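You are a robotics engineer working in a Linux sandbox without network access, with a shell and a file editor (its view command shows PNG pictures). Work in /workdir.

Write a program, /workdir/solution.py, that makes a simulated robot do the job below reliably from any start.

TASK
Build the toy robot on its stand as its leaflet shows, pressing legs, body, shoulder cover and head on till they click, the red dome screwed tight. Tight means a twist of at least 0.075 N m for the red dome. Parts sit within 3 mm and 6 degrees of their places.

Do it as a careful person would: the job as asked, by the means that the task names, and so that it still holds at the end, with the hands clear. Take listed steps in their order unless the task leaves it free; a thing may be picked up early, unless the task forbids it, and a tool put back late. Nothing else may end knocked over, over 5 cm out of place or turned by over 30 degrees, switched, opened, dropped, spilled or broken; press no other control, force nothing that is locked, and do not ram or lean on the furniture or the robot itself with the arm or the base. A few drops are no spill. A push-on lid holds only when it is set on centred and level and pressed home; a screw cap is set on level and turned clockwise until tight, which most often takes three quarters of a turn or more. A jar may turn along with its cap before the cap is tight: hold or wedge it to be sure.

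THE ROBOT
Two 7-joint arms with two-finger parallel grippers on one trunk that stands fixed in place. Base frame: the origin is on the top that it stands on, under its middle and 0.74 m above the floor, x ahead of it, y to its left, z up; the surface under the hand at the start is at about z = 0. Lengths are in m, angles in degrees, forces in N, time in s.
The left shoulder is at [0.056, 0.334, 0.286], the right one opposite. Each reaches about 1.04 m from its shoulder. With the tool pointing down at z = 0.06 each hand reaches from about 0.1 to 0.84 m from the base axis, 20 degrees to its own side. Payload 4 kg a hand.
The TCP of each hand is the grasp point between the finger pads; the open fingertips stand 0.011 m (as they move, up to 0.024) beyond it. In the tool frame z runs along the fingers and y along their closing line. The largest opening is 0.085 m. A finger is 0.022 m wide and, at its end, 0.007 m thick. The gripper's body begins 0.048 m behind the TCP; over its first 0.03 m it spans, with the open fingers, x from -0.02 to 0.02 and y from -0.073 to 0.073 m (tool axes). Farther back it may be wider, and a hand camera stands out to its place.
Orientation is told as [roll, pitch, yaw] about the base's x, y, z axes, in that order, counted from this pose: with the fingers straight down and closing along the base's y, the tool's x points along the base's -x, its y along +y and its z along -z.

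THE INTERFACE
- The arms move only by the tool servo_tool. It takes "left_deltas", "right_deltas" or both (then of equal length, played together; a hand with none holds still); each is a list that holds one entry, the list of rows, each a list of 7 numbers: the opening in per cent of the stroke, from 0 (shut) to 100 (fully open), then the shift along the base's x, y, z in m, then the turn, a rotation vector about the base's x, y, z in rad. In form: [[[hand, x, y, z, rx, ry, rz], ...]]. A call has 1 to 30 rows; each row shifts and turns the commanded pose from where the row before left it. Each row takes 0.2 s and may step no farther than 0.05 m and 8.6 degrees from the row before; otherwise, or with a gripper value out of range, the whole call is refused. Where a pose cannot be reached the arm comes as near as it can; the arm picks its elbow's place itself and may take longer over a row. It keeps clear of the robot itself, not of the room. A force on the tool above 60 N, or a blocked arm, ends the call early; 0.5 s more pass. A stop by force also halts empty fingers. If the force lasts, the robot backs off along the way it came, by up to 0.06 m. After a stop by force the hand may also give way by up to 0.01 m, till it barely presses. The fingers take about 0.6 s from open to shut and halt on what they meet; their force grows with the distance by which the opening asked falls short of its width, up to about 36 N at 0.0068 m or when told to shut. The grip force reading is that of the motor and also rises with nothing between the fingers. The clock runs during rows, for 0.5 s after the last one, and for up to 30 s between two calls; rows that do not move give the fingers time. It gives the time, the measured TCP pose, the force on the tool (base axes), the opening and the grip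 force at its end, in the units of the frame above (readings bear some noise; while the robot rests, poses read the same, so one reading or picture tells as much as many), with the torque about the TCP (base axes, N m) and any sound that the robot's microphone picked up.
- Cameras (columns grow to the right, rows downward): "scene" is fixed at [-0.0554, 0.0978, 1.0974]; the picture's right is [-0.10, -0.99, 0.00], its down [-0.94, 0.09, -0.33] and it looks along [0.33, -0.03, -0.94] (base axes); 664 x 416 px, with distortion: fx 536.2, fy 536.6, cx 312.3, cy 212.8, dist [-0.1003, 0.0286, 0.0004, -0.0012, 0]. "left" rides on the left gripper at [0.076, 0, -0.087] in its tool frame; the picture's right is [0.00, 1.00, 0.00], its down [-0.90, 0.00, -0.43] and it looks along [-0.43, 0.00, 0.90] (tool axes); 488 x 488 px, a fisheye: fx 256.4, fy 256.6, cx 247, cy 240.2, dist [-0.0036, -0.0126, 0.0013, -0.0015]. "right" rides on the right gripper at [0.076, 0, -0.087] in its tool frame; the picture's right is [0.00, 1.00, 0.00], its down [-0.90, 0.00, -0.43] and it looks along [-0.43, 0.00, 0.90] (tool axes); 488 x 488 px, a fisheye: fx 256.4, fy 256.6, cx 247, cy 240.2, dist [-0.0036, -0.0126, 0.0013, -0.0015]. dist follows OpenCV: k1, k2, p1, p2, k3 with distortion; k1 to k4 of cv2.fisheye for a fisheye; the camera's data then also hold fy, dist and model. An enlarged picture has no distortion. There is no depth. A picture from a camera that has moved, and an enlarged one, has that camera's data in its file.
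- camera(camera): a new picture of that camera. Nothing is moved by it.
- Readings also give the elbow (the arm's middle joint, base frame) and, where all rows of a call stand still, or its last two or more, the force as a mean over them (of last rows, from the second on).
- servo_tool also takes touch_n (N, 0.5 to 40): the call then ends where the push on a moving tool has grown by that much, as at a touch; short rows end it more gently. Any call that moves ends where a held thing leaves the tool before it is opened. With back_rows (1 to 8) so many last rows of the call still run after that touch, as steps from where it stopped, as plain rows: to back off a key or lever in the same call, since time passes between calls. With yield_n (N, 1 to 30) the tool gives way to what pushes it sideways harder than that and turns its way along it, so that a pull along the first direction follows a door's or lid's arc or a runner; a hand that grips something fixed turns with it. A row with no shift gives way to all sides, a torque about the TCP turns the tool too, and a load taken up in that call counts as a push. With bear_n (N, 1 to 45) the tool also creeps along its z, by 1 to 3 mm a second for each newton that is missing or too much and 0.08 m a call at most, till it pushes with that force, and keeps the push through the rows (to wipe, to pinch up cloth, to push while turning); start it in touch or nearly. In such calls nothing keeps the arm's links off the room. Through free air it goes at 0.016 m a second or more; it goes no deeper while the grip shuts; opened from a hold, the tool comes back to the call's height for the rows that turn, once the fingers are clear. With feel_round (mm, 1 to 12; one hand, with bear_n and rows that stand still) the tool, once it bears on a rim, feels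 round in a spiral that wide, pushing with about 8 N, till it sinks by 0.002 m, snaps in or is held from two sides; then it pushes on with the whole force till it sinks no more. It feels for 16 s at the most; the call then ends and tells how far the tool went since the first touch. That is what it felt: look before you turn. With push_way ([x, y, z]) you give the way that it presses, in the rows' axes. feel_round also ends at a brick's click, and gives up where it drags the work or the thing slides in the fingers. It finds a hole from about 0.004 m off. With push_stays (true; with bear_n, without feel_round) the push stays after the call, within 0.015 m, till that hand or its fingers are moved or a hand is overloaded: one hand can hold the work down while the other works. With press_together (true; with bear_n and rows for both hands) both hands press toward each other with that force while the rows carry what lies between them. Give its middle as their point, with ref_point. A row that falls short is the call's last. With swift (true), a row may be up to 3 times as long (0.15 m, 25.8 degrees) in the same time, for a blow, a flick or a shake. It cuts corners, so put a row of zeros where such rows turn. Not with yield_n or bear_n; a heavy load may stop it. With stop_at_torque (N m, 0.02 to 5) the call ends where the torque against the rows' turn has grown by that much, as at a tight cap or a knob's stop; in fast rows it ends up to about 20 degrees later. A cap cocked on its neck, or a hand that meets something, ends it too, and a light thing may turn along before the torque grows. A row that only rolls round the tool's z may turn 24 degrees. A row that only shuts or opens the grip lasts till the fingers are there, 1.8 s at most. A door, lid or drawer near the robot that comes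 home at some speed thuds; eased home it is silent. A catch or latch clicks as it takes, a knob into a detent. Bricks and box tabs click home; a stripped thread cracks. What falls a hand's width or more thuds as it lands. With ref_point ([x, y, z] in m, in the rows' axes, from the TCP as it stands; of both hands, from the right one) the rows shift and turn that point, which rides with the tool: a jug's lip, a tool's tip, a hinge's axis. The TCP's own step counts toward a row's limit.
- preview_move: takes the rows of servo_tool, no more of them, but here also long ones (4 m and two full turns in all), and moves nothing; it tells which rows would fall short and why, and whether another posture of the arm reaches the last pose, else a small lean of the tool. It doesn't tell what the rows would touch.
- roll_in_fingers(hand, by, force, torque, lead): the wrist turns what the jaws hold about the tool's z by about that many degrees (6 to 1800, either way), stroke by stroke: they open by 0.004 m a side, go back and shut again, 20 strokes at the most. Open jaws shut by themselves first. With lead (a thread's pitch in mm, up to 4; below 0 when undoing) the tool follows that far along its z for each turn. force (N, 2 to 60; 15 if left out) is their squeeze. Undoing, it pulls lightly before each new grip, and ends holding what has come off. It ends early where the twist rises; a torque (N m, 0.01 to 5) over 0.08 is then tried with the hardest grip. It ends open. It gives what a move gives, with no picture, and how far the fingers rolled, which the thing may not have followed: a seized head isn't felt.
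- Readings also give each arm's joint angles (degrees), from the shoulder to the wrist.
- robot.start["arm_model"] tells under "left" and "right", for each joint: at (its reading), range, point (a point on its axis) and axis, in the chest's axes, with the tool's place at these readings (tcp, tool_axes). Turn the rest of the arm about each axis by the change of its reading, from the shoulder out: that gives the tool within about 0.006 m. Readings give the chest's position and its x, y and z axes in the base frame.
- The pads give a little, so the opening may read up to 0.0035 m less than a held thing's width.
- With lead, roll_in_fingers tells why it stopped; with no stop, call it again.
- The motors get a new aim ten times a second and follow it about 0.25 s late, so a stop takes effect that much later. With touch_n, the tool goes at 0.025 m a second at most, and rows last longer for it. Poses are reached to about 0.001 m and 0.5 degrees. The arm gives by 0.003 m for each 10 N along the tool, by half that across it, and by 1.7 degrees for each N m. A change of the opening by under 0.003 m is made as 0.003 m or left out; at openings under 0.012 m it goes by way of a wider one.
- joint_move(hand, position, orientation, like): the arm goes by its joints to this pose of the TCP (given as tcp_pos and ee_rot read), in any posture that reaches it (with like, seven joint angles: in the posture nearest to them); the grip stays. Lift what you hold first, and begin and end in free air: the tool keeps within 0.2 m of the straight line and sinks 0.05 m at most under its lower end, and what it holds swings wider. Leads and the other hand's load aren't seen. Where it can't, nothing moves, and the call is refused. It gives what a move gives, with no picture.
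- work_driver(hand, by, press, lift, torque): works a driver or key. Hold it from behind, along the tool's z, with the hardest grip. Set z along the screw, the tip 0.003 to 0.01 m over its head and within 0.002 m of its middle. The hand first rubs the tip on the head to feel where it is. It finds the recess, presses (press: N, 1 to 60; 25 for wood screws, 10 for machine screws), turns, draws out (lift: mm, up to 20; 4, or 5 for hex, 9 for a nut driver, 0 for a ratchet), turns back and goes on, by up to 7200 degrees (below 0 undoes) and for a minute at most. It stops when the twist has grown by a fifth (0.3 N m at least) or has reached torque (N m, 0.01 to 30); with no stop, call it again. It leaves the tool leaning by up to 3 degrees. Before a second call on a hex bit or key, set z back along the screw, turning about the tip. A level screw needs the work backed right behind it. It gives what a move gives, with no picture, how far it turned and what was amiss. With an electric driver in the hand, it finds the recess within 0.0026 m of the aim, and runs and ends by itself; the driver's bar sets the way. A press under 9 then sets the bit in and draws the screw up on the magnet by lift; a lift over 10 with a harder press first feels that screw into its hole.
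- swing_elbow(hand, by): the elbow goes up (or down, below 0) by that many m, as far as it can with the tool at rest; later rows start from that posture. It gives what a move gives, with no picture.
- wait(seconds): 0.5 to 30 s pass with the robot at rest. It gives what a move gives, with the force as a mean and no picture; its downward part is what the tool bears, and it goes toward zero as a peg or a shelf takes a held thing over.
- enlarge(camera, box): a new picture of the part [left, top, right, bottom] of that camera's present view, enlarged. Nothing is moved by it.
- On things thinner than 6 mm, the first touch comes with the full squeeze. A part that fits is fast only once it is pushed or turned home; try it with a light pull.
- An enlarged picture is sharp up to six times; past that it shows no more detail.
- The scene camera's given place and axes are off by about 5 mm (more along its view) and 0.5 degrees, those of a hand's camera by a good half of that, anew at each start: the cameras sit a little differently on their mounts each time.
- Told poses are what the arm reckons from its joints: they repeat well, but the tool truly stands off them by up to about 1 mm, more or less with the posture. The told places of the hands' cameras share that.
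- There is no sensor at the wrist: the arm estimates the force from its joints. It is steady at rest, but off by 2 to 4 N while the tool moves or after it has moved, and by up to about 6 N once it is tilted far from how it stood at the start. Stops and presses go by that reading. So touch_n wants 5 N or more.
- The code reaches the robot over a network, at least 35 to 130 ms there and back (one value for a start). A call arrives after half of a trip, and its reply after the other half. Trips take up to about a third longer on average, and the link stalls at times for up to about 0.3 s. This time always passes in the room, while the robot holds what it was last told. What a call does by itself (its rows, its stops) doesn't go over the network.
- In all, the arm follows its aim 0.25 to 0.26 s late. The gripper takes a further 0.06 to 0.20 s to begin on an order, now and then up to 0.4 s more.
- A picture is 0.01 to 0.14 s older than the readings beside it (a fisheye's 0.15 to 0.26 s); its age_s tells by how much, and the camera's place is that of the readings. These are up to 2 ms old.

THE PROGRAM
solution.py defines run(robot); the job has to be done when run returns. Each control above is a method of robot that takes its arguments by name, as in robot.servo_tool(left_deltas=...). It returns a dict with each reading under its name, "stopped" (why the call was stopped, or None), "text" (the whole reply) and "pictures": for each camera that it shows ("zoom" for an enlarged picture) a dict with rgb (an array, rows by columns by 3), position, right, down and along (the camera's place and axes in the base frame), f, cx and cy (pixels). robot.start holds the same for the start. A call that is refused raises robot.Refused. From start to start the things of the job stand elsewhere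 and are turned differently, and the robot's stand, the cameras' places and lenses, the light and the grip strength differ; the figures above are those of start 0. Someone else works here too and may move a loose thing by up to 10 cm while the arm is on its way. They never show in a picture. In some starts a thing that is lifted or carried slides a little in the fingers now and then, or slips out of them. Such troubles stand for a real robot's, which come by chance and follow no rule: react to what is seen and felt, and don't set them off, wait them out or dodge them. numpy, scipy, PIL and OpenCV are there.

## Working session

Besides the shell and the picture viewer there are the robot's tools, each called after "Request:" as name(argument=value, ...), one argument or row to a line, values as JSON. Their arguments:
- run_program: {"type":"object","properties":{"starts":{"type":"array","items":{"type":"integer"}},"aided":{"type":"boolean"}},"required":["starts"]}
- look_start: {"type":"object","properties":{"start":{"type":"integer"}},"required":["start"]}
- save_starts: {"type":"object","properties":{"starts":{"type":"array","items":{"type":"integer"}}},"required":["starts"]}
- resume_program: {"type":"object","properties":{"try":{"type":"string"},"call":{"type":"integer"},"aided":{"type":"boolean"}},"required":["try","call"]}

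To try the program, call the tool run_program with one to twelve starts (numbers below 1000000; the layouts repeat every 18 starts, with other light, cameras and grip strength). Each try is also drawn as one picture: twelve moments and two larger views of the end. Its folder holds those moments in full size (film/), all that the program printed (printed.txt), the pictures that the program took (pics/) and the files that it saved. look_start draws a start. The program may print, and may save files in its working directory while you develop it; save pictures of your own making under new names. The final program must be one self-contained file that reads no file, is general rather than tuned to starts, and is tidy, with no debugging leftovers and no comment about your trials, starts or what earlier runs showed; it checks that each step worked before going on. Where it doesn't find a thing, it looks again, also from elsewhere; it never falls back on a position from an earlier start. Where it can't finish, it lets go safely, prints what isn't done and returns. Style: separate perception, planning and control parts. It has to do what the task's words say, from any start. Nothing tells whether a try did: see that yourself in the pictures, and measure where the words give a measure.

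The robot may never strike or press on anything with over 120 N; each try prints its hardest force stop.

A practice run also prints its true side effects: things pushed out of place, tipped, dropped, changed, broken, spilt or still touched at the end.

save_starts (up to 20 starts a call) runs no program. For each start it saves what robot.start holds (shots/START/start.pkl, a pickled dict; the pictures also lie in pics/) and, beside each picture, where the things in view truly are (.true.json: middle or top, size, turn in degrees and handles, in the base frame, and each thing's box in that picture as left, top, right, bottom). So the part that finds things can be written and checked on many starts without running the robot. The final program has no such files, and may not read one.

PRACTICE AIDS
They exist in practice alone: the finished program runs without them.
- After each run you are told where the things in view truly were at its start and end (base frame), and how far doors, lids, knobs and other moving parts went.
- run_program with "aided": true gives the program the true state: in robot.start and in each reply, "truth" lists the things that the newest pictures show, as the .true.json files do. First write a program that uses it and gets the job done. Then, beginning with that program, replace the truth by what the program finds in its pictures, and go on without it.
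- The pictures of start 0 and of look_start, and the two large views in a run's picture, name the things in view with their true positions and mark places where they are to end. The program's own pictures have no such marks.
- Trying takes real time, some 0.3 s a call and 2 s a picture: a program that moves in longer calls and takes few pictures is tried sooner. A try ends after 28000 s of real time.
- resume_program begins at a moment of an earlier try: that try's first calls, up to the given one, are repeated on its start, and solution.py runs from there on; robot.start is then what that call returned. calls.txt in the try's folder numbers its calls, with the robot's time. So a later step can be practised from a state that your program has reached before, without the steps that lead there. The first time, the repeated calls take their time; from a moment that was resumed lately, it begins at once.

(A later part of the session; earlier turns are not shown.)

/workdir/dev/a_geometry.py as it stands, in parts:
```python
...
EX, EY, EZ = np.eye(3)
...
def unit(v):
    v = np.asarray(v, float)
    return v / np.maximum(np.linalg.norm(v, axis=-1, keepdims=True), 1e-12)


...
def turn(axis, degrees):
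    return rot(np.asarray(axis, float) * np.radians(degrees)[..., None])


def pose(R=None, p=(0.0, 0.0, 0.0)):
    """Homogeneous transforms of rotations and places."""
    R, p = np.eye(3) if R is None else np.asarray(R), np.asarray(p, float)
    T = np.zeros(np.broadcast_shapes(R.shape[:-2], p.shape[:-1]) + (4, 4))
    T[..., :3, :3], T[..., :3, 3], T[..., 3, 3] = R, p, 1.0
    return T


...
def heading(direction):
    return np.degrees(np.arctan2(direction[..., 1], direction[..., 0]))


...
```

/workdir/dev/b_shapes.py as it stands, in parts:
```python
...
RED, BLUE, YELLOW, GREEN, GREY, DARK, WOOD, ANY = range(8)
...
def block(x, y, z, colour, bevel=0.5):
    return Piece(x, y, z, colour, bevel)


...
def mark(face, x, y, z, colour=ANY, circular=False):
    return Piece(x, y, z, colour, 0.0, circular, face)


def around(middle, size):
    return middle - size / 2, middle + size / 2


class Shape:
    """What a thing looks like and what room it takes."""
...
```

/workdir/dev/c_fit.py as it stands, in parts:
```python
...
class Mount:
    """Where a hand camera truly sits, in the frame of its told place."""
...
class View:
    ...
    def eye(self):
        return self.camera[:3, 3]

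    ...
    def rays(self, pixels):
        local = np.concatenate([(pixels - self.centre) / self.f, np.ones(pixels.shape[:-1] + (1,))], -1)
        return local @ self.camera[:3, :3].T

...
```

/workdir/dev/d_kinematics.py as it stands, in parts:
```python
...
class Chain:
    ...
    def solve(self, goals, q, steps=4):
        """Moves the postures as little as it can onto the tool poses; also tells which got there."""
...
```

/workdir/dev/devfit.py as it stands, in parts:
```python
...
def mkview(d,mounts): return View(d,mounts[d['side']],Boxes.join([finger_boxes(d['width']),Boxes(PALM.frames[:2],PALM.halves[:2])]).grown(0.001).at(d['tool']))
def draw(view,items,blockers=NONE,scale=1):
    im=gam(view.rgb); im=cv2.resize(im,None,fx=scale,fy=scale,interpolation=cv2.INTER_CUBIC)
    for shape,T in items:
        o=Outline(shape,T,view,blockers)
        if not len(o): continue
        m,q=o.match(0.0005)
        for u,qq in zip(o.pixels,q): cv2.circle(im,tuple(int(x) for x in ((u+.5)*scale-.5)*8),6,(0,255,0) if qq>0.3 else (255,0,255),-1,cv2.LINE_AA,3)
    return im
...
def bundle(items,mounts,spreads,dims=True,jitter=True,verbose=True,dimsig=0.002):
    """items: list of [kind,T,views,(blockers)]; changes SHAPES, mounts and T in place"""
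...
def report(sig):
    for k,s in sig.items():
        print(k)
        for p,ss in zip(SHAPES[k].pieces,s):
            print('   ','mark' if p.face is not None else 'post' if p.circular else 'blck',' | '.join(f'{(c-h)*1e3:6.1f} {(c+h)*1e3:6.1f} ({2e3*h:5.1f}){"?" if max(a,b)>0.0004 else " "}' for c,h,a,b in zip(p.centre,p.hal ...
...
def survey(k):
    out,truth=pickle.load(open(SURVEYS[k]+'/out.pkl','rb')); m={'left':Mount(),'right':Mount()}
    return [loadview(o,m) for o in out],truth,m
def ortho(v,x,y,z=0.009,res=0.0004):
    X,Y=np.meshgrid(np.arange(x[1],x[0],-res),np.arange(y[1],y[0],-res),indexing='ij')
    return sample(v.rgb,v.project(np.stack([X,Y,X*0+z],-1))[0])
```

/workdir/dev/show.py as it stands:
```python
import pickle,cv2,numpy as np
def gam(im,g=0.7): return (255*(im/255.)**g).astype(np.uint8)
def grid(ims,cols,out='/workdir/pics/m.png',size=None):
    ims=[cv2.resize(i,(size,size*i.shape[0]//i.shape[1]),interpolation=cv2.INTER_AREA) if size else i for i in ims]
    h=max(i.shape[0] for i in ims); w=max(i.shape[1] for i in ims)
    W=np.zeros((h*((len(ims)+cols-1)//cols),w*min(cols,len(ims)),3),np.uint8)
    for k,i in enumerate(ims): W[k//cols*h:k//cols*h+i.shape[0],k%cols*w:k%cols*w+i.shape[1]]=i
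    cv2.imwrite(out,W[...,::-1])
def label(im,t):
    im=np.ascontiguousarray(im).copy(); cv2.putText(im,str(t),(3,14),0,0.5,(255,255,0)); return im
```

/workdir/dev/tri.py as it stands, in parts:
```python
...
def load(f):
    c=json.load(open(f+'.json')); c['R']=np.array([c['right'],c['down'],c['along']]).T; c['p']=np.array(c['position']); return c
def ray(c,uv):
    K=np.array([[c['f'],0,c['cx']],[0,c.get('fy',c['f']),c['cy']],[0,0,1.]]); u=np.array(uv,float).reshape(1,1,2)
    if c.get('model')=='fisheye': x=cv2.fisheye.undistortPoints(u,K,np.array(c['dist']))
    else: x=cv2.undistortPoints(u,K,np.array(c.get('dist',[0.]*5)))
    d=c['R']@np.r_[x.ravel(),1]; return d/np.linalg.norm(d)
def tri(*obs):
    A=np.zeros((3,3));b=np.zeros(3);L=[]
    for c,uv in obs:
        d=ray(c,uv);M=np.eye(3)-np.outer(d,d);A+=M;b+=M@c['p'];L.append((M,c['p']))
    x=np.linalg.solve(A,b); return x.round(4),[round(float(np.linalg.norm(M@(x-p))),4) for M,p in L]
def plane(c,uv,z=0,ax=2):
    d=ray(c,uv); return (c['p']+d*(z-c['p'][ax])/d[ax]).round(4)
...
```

View /workdir/pics/m.png

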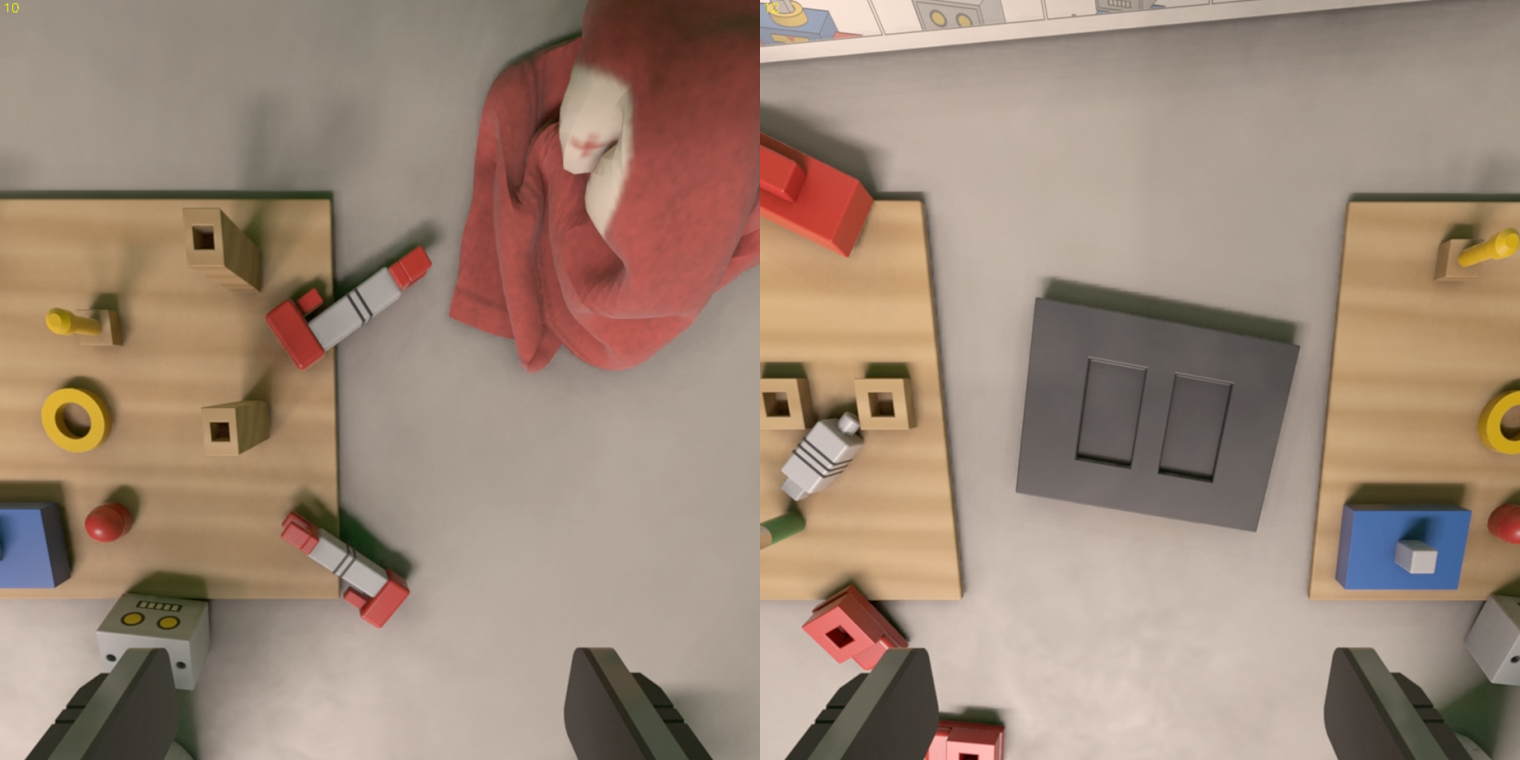

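```bash
cd /workdir; cat > /tmp/a.py <<'E'
exec(open('/workdir/dev/devfit.py').read())
vs,truth,m=survey(2)
def gr(v,x,y,z):
    im=gam(ortho(v,x,y,z,0.0004))
    for X in np.arange(x[0],x[1],0.02):
        r=int((x[1]-X)/0.0004); cv2.putText(im,f'{X*1000:.0f}',(0,r),0,0.4,(0,0,255)); im[r-1:r,::10]=(0,0,255)
    for Y in np.arange(y[0],y[1],0.02):
        c=int((y[1]-Y)/0.0004); cv2.putText(im,f'{Y*1000:.0f}',(c,10),0,0.4,(0,0,255)); im[::10,c-1:c]=(0,0,255)
    return im
grid([gr(vs[11],(0.18,0.46),(0.16,0.46),0.009),gr(vs[13],(0.18,0.46),(0.62,0.94),0.009)],2)
E
python3 /tmp/a.py
```

```text
(no output)
```

View /workdir/pics/m.png

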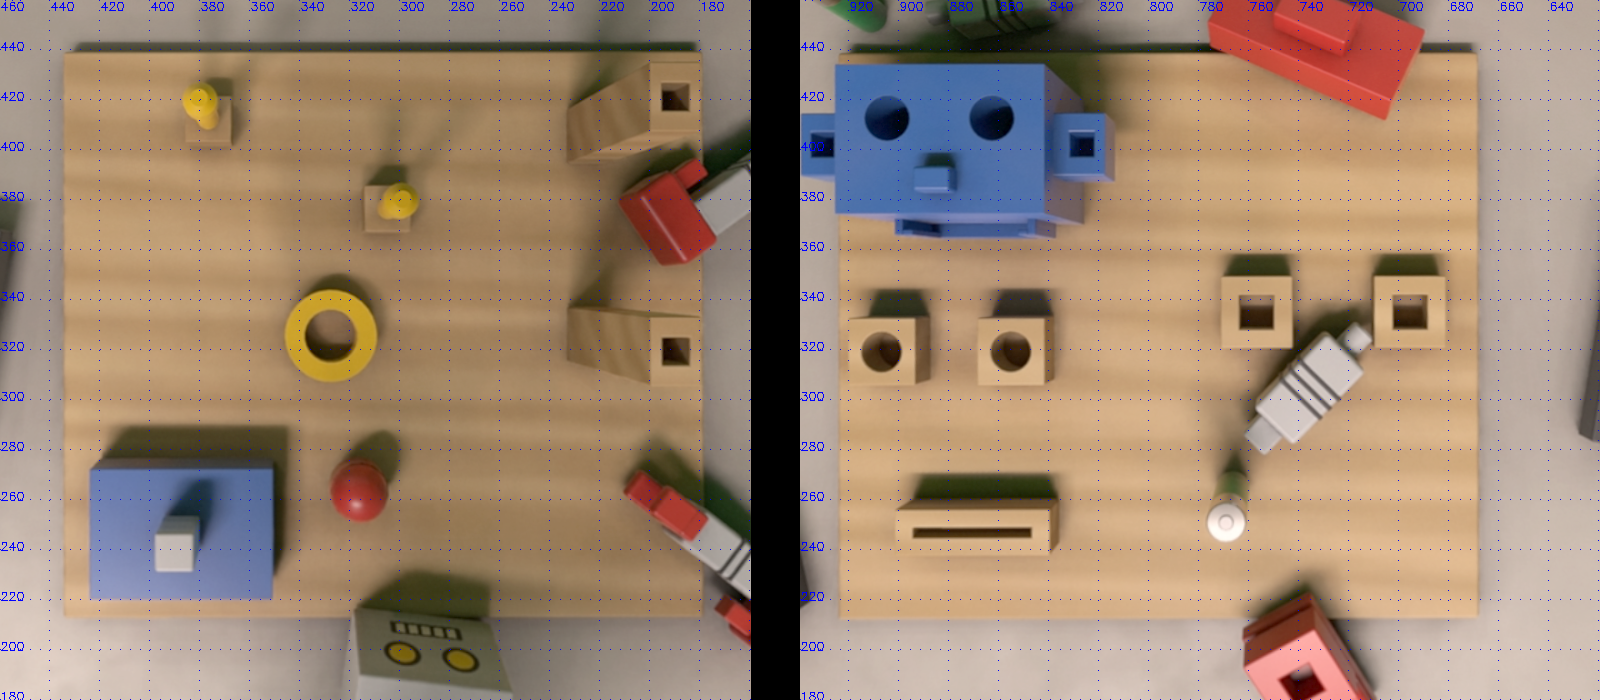

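```bash
cd /workdir; cat > /tmp/a.py <<'E'
exec(open('/workdir/dev/devfit.py').read())
def holder(x,y,sx,sy,top,hx,hy,circ=False): return [block(around(x,sx),around(y,sy),(9,top),WOOD,0.3),mark(EZ,around(x,hx),around(y,hy),(top,top),circular=circ)]
SHAPES['right']=Shape(block(225,255,(0,9),WOOD,0.3),*holder(84.5,68.5,18,18,21,6,6,True)[:1],*holder(49.5,-1.5,18,18,21,6,6,True)[:1],*holder(79.5,-84.5,22,22,80,9,9),*holder(-0.5,-84.5,22,22,80,9,9),step=3)
SHAPES['left']=Shape(block(225,255,(0,9),WOOD,0.3),*holder(9.5,-99,27,27,23,13,13),*holder(9.5,-39,27,27,23,13,13),*holder(-5.5,54,25,25,25,15,15,True),*holder(-5.5,103,25,25,25,15,15,True),*holder(-74,69,17,59,25,4,45),step=3)
SHAPES['stand']=Shape(block(150, 110, (0, 18), DARK, 0.5),*[mark(EZ, around(x, 33), around(0, 57), (18, 18)) for x in (-25, 25)],mark(-EY, 80, (-55, -55), (2, 16), YELLOW), step=3)
items=[];mounts={}
for st in (1,2,3,5,29,30):
    vs,truth,m=survey(st); mounts[st]=m['left']; vs=[v for v in vs if v.side=='left']
    t=[t for t in truth if t['name']=='robot stand'][0]
    its=[['right',pose(p=(0.3255,0.3065,0)),vs],['left',pose(p=(0.3255,0.7965,0)),vs],['stand',pose(turn(EZ,t['yaw']),np.r_[t['centre'][:2],0]),vs]]
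    bundle(its,{st:m['left']},[.005,.004,.003,.002,.0015,.001,.0007,.0005],dims=False)
    print(st,[(i[1][:3,3]*1000).round(1).tolist()+[heading(i[1][:3,0]).round(1)] for i in its],t['centre'])
    items+=its
report(bundle(items,mounts,[.0015,.001,.001,.0007,.0005,.0004,.0003],dims=True))
print([(i[1][:3,3]*1000).round(1).tolist() for i in items])
it=items[3:6]; grid([draw(it[0][2][k],[(SHAPES[i[0]],i[1]) for i in it]) for k in (5,7)],2,size=800)
E
time python3 /tmp/a.py
```

```text
rms mm 0.348078833583308 jit [0.51 2.27 0.91] [array([ 3.5 ,  0.44,  0.48,  0.27, -0.15, -0.23])]
1 [[324.1, 307.5, 7.2, np.float64(-0.1)], [322.8, 794.0, 7.2, np.float64(0.1)], [330.6, 550.2, 3.7, np.float64(-119.6)]] [0.332, 0.549, 0.009]
rms mm 0.3423242044494257 jit [0.57 1.73 1.08] [array([ 2.81,  3.11,  1.2 ,  0.23, -0.07,  0.04])]
2 [[324.6, 306.0, -0.3, np.float64(-0.1)], [324.0, 793.7, 0.2, np.float64(-0.0)], [324.6, 539.1, -4.4, np.float64(-99.5)]] [0.325, 0.54, 0.009]
rms mm 0.33986714319389033 jit [0.48 1.93 0.93] [array([ 2.6 , -1.38,  2.8 ,  0.15, -0.3 , -0.15])]
3 [[325.1, 306.5, 1.2, np.float64(-0.0)], [325.1, 794.2, 1.9, np.float64(0.0)], [231.1, 546.6, -3.4, np.float64(-18.5)]] [0.231, 0.547, 0.009]
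rms mm 0.33482103957945436 jit [0.31 1.68 0.71] [array([-2.56,  3.99,  0.57,  0.25,  0.16, -0.09])]
5 [[324.7, 305.8, 4.6, np.float64(0.2)], [324.6, 793.6, 2.9, np.float64(0.0)], [221.0, 545.9, -1.6, np.float64(49.9)]] [0.221, 0.546, 0.009]
rms mm 0.3619675068852858 jit [0.78 1.91 0.83] [array([ 2.8 ,  0.71, -0.01, -0.55, -0.23,  0.3 ])]
29 [[325.2, 306.6, 5.1, np.float64(-0.2)], [326.0, 793.2, 4.9, np.float64(-0.2)], [329.3, 543.3, 1.4, np.float64(11.5)]] [0.329, 0.544, 0.009]
rms mm 0.3215057926161185 jit [0.48 1.85 0.92] [array([-0.13, -1.87,  0.4 ,  0.04, -0.11, -0.02])]
30 [[323.5, 307.6, 2.0, np.float64(0.0)], [322.5, 795.0, 1.4, np.float64(0.1)], [360.9, 551.1, -2.4, np.float64(-152.4)]] [0.362, 0.55, 0.009]
rms mm 0.21580422110419237 jit [0.3  0.27 0.41] [array([ 2.47, -1.19, -0.02,  0.14,  0.05, -0.25]), array([2.16, 1.39, 0.02, 0.04, 0.03, 0.04]), array([ 2.13, -1.54, -0.73,  0.08, -0.2 , -0.14]), array([-2.3 ,  2.25,  0.81,  0.11,  0.11, -0.1 ]), array([ 2.67,  0.91,  0.75, -0.43, -0.18,  0.27]), array([-0.26, -3.34, -0.59, -0.09, -0.08, -0.04])]
left
    blck -114.8  114.8 (229.6)  | -129.6  129.6 (259.1)  |    1.6    7.4 (  5.9) 
    blck   -4.0   24.1 ( 28.1)  | -113.9  -86.0 ( 28.0)  |    8.4   21.0 ( 12.5) 
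    mark    3.2   16.5 ( 13.3)  | -106.3  -93.2 ( 13.1)  |   23.0   23.0 (  0.0)?
    blck   -4.1   24.1 ( 28.2)  |  -54.0  -26.1 ( 27.9)  |    8.5   20.9 ( 12.5) 
    mark    3.3   16.6 ( 13.2)  |  -46.4  -33.2 ( 13.2)  |   23.0   23.0 (  0.0)?
    blck  -18.1    7.9 ( 26.1)  |   41.9   67.9 ( 25.9)  |    8.4   24.1 ( 15.7) 
    mark  -12.7    2.6 ( 15.2)  |   47.2   62.4 ( 15.2)  |   25.0   25.0 (  0.0)?
    blck  -18.0    7.4 ( 25.4)  |   91.7  117.5 ( 25.7)  |    9.0   24.5 ( 15.5) 
    mark  -12.6    2.6 ( 15.2)  |   97.1  112.3 ( 15.2)  |   25.0   25.0 (  0.0)?
    blck  -83.6  -65.8 ( 17.8)  |   39.9   99.7 ( 59.8)  |    8.6   24.6 ( 16.0) 
    mark  -76.6  -73.2 (  3.5)  |   47.0   92.5 ( 45.5)  |   25.0   25.0 (  0.0)?
right
    blck -114.8  114.8 (229.7)  | -129.7  129.7 (259.5)  |    2.0    7.0 (  5.1) 
    blck   76.0   94.2 ( 18.1)  |   61.3   79.0 ( 17.7)  |    8.2   21.1 ( 12.9) 
    blck   41.3   59.2 ( 17.9)  |   -9.1    9.0 ( 18.1)  |    7.6   20.9 ( 13.4) 
    blck   69.6   91.2 ( 21.7)  |  -92.1  -74.2 ( 17.8)  |    7.2   84.1 ( 76.8) 
    mark   75.0   84.0 (  9.0)? |  -89.0  -80.0 (  9.0)? |   80.0   80.0 (  0.0)?
    blck  -10.4   10.9 ( 21.3)  |  -92.6  -73.9 ( 18.8)  |    8.2   82.8 ( 74.5) 
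    mark   -5.0    4.0 (  9.0)? |  -89.0  -80.0 (  9.0)? |   80.0   80.0 (  0.0)?
stand
    blck  -74.9   74.9 (149.9)  |  -54.8   54.8 (109.6)  |    0.3   17.7 ( 17.5) 
    mark  -41.6   -8.1 ( 33.5)  |  -28.7   28.6 ( 57.3)  |   18.0   18.0 (  0.0)?
    mark    8.4   42.0 ( 33.6)  |  -28.8   28.7 ( 57.4)  |   18.0   18.0 (  0.0)?
    mark  -40.2   40.6 ( 80.7)  |  -55.0  -55.0 (  0.0)? |    2.8   15.6 ( 12.8) 
[[324.3, 306.0, 3.5], [323.0, 795.7, 3.5], [330.6, 550.2, 2.2], [324.8, 304.1, -3.2], [324.3, 795.1, -2.9], [324.8, 538.9, -5.1], [325.6, 305.0, 0.9], [325.3, 795.8, 1.0], [231.1, 546.3, -1.0], [325.3, 304.1, -0.5], [324.6, 794.9, -1.9], [220.7, 546.0, -3.3], [325.1, 305.1, 0.5], [325.5, 794.6, 0.5], [329.3, 543.2, -0.1], [323.8, 306.3, -1.9], [322.7, 796.4, -2.4], [360.9, 551.0, -2.8]]
real	0m8.385s
user	0m14.693s
sys	0m0.777s
```

View /workdir/pics/m.png

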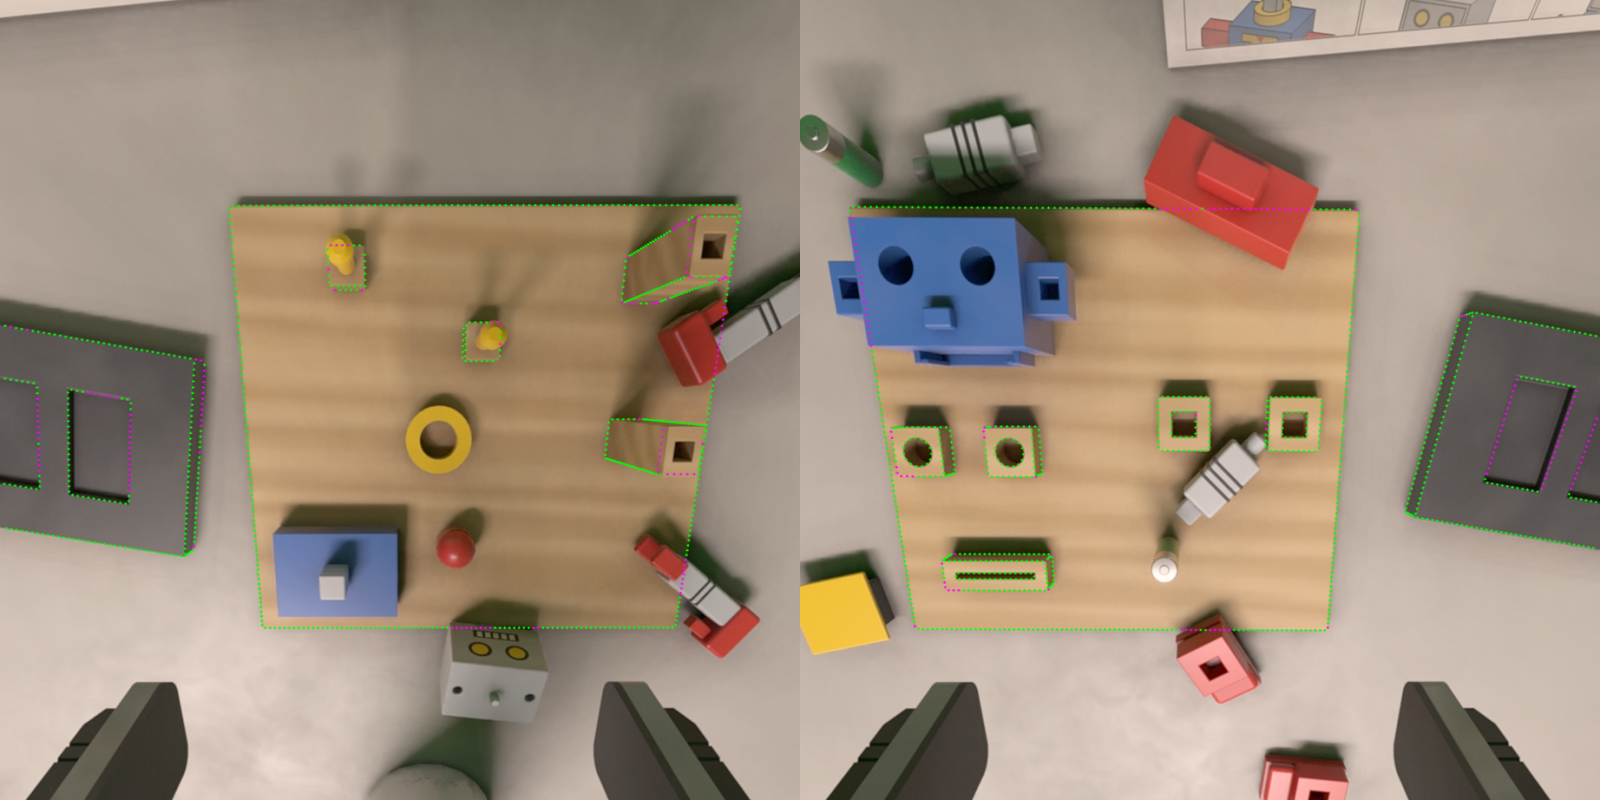

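```bash
cd /workdir; cat > /tmp/a.py <<'E'
exec(open('/workdir/dev/devfit.py').read())
out,truth=pickle.load(open('runs/007_start2/out.pkl','rb')); m={'left':Mount(),'right':Mount()}
ws=[mkview(o,m) for o in out if o['name']=='wide']
vs,truth,m=survey(24)
import tri
sc=tri.load('shots/4/pics/000_scene'); 
grid([gam(cv2.resize(vs[12].rgb[:400],None,fx=1,fy=1)),gam(vs[11].rgb[:400]),gam(vs[10].rgb[:400]),cv2.resize(cv2.imread('shots/4/pics/000_scene.png')[20:280,280:530,::-1],None,fx=1.5,fy=1.5,interpolation=cv2.INTER_CUBIC)],2)
for i in (5,10,11,12): print(vs[i].eye)
E
python3 /tmp/a.py
```

```text
[ 0.35 -0.05  0.36]
[0.35 0.15 0.36]
[0.35 0.35 0.36]
[0.35 0.55 0.36]
```

View /workdir/pics/m.png

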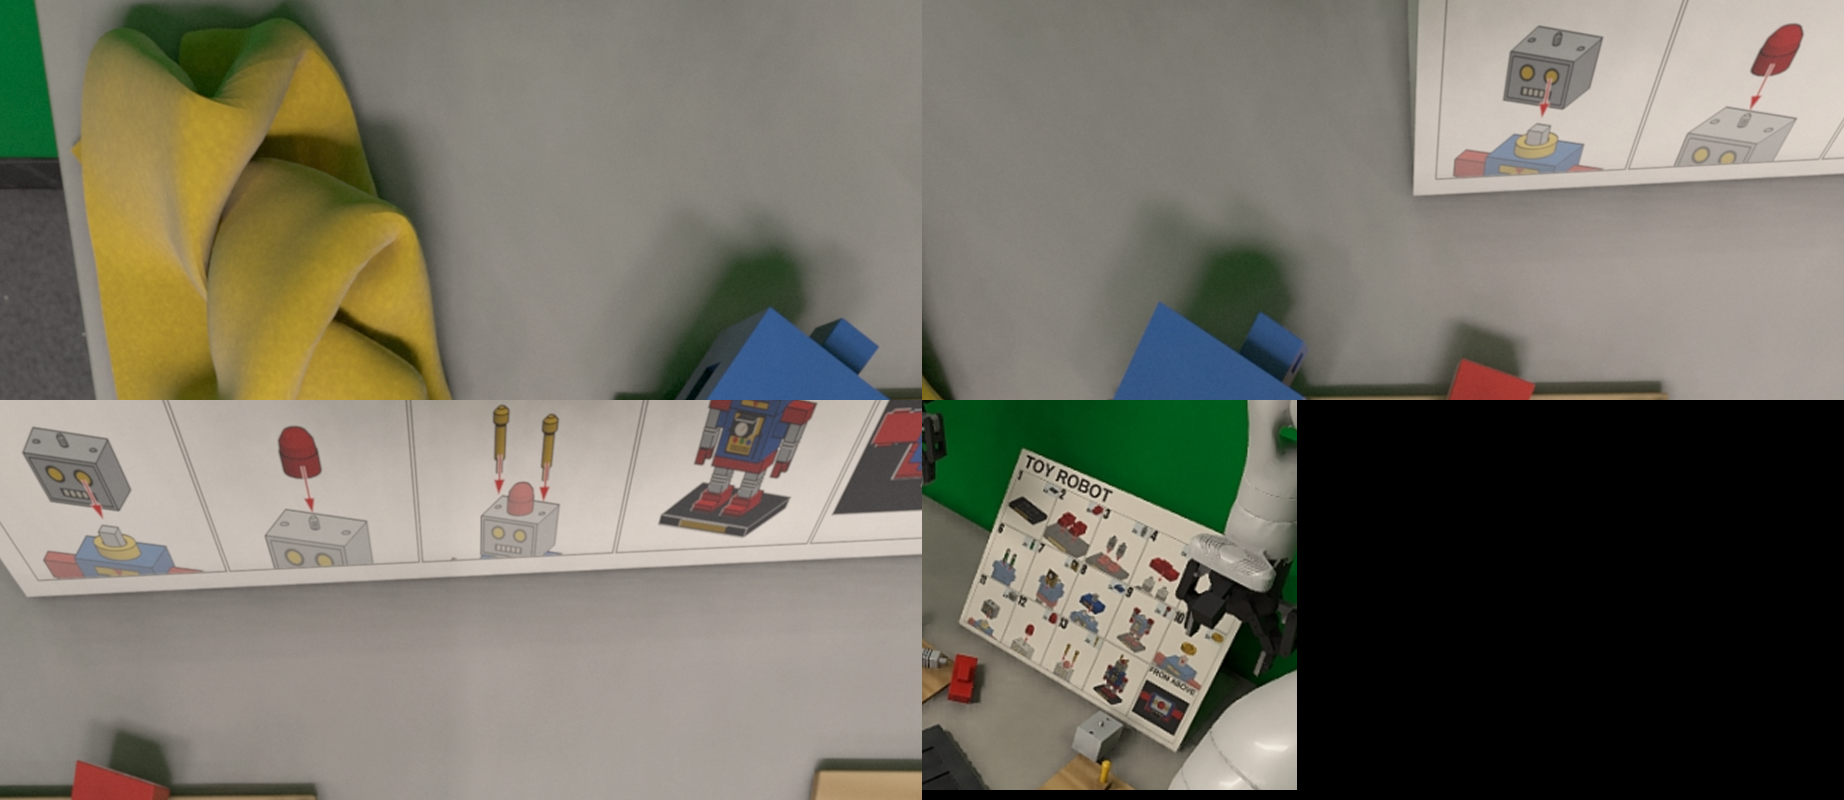

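```bash
cd /workdir; cat > /tmp/a.py <<'E'
exec(open('/workdir/dev/devfit.py').read())
vs,truth,m=survey(24)
def tr(*obs):
    A=np.zeros((3,3));b=np.zeros(3)
    for v,u in obs: d=unit(v.rays(np.array(u,float))); M=np.eye(3)-np.outer(d,d); A+=M;b+=M@v.eye
    return np.linalg.solve(A,b)
a,b=vs[11],vs[10]
P=[tr((a,(492,195)),(b,(27,196))),tr((a,(635,38)),(b,(62,39))),tr((a,(514,179)),(b,(39,180))),tr((a,(707,169)),(b,(229,171))),tr((a,(899,158)),(b,(420,161))),tr((a,(859,45)),(b,(298,48)))]
print(np.array(P)*1000)
ex=unit((P[4]-P[2])*[1,1,0]); ey=np.cross(EZ,ex); print(((np.array(P)-P[0])@np.array([ex,ey,EZ]).T)*1000)
import tri
sc=tri.load('shots/4/pics/000_scene'); f=lambda u,v:((u-922)/1.5+280,(v-400)/1.5+20)
A,B=tri.plane(sc,f(960,623),0.002),tri.plane(sc,f(1176,750),0.002); print(A,B,np.linalg.norm(A-B))
ex=unit(B-A); d=tri.ray(sc,f(1022,450)); C=sc['p']+d*((A-sc['p'])@ex)/(d@ex); print(C,(C-A)@np.cross(EZ,ex),np.linalg.norm(C-A))
E
python3 /tmp/a.py
```

```text
[[455.65 335.88   8.49]
 [487.48 288.82  57.17]
 [459.8  326.96  13.71]
 [463.15 246.81  14.27]
 [467.36 167.16  13.18]
 [488.09 208.09  51.21]]
[[  0.     0.     0.  ]
 [ 48.52  29.57  48.68]
 [  9.11   3.72   5.23]
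 [ 89.32   3.28   5.78]
 [169.09   3.72   4.7 ]
 [129.18  26.36  42.72]]
[0.52 0.26 0.  ] [ 0.54 -0.16  0.  ] 0.41397896081805896
[0.66 0.27 0.26] 0.14631526898580546 0.29554015620064766
```

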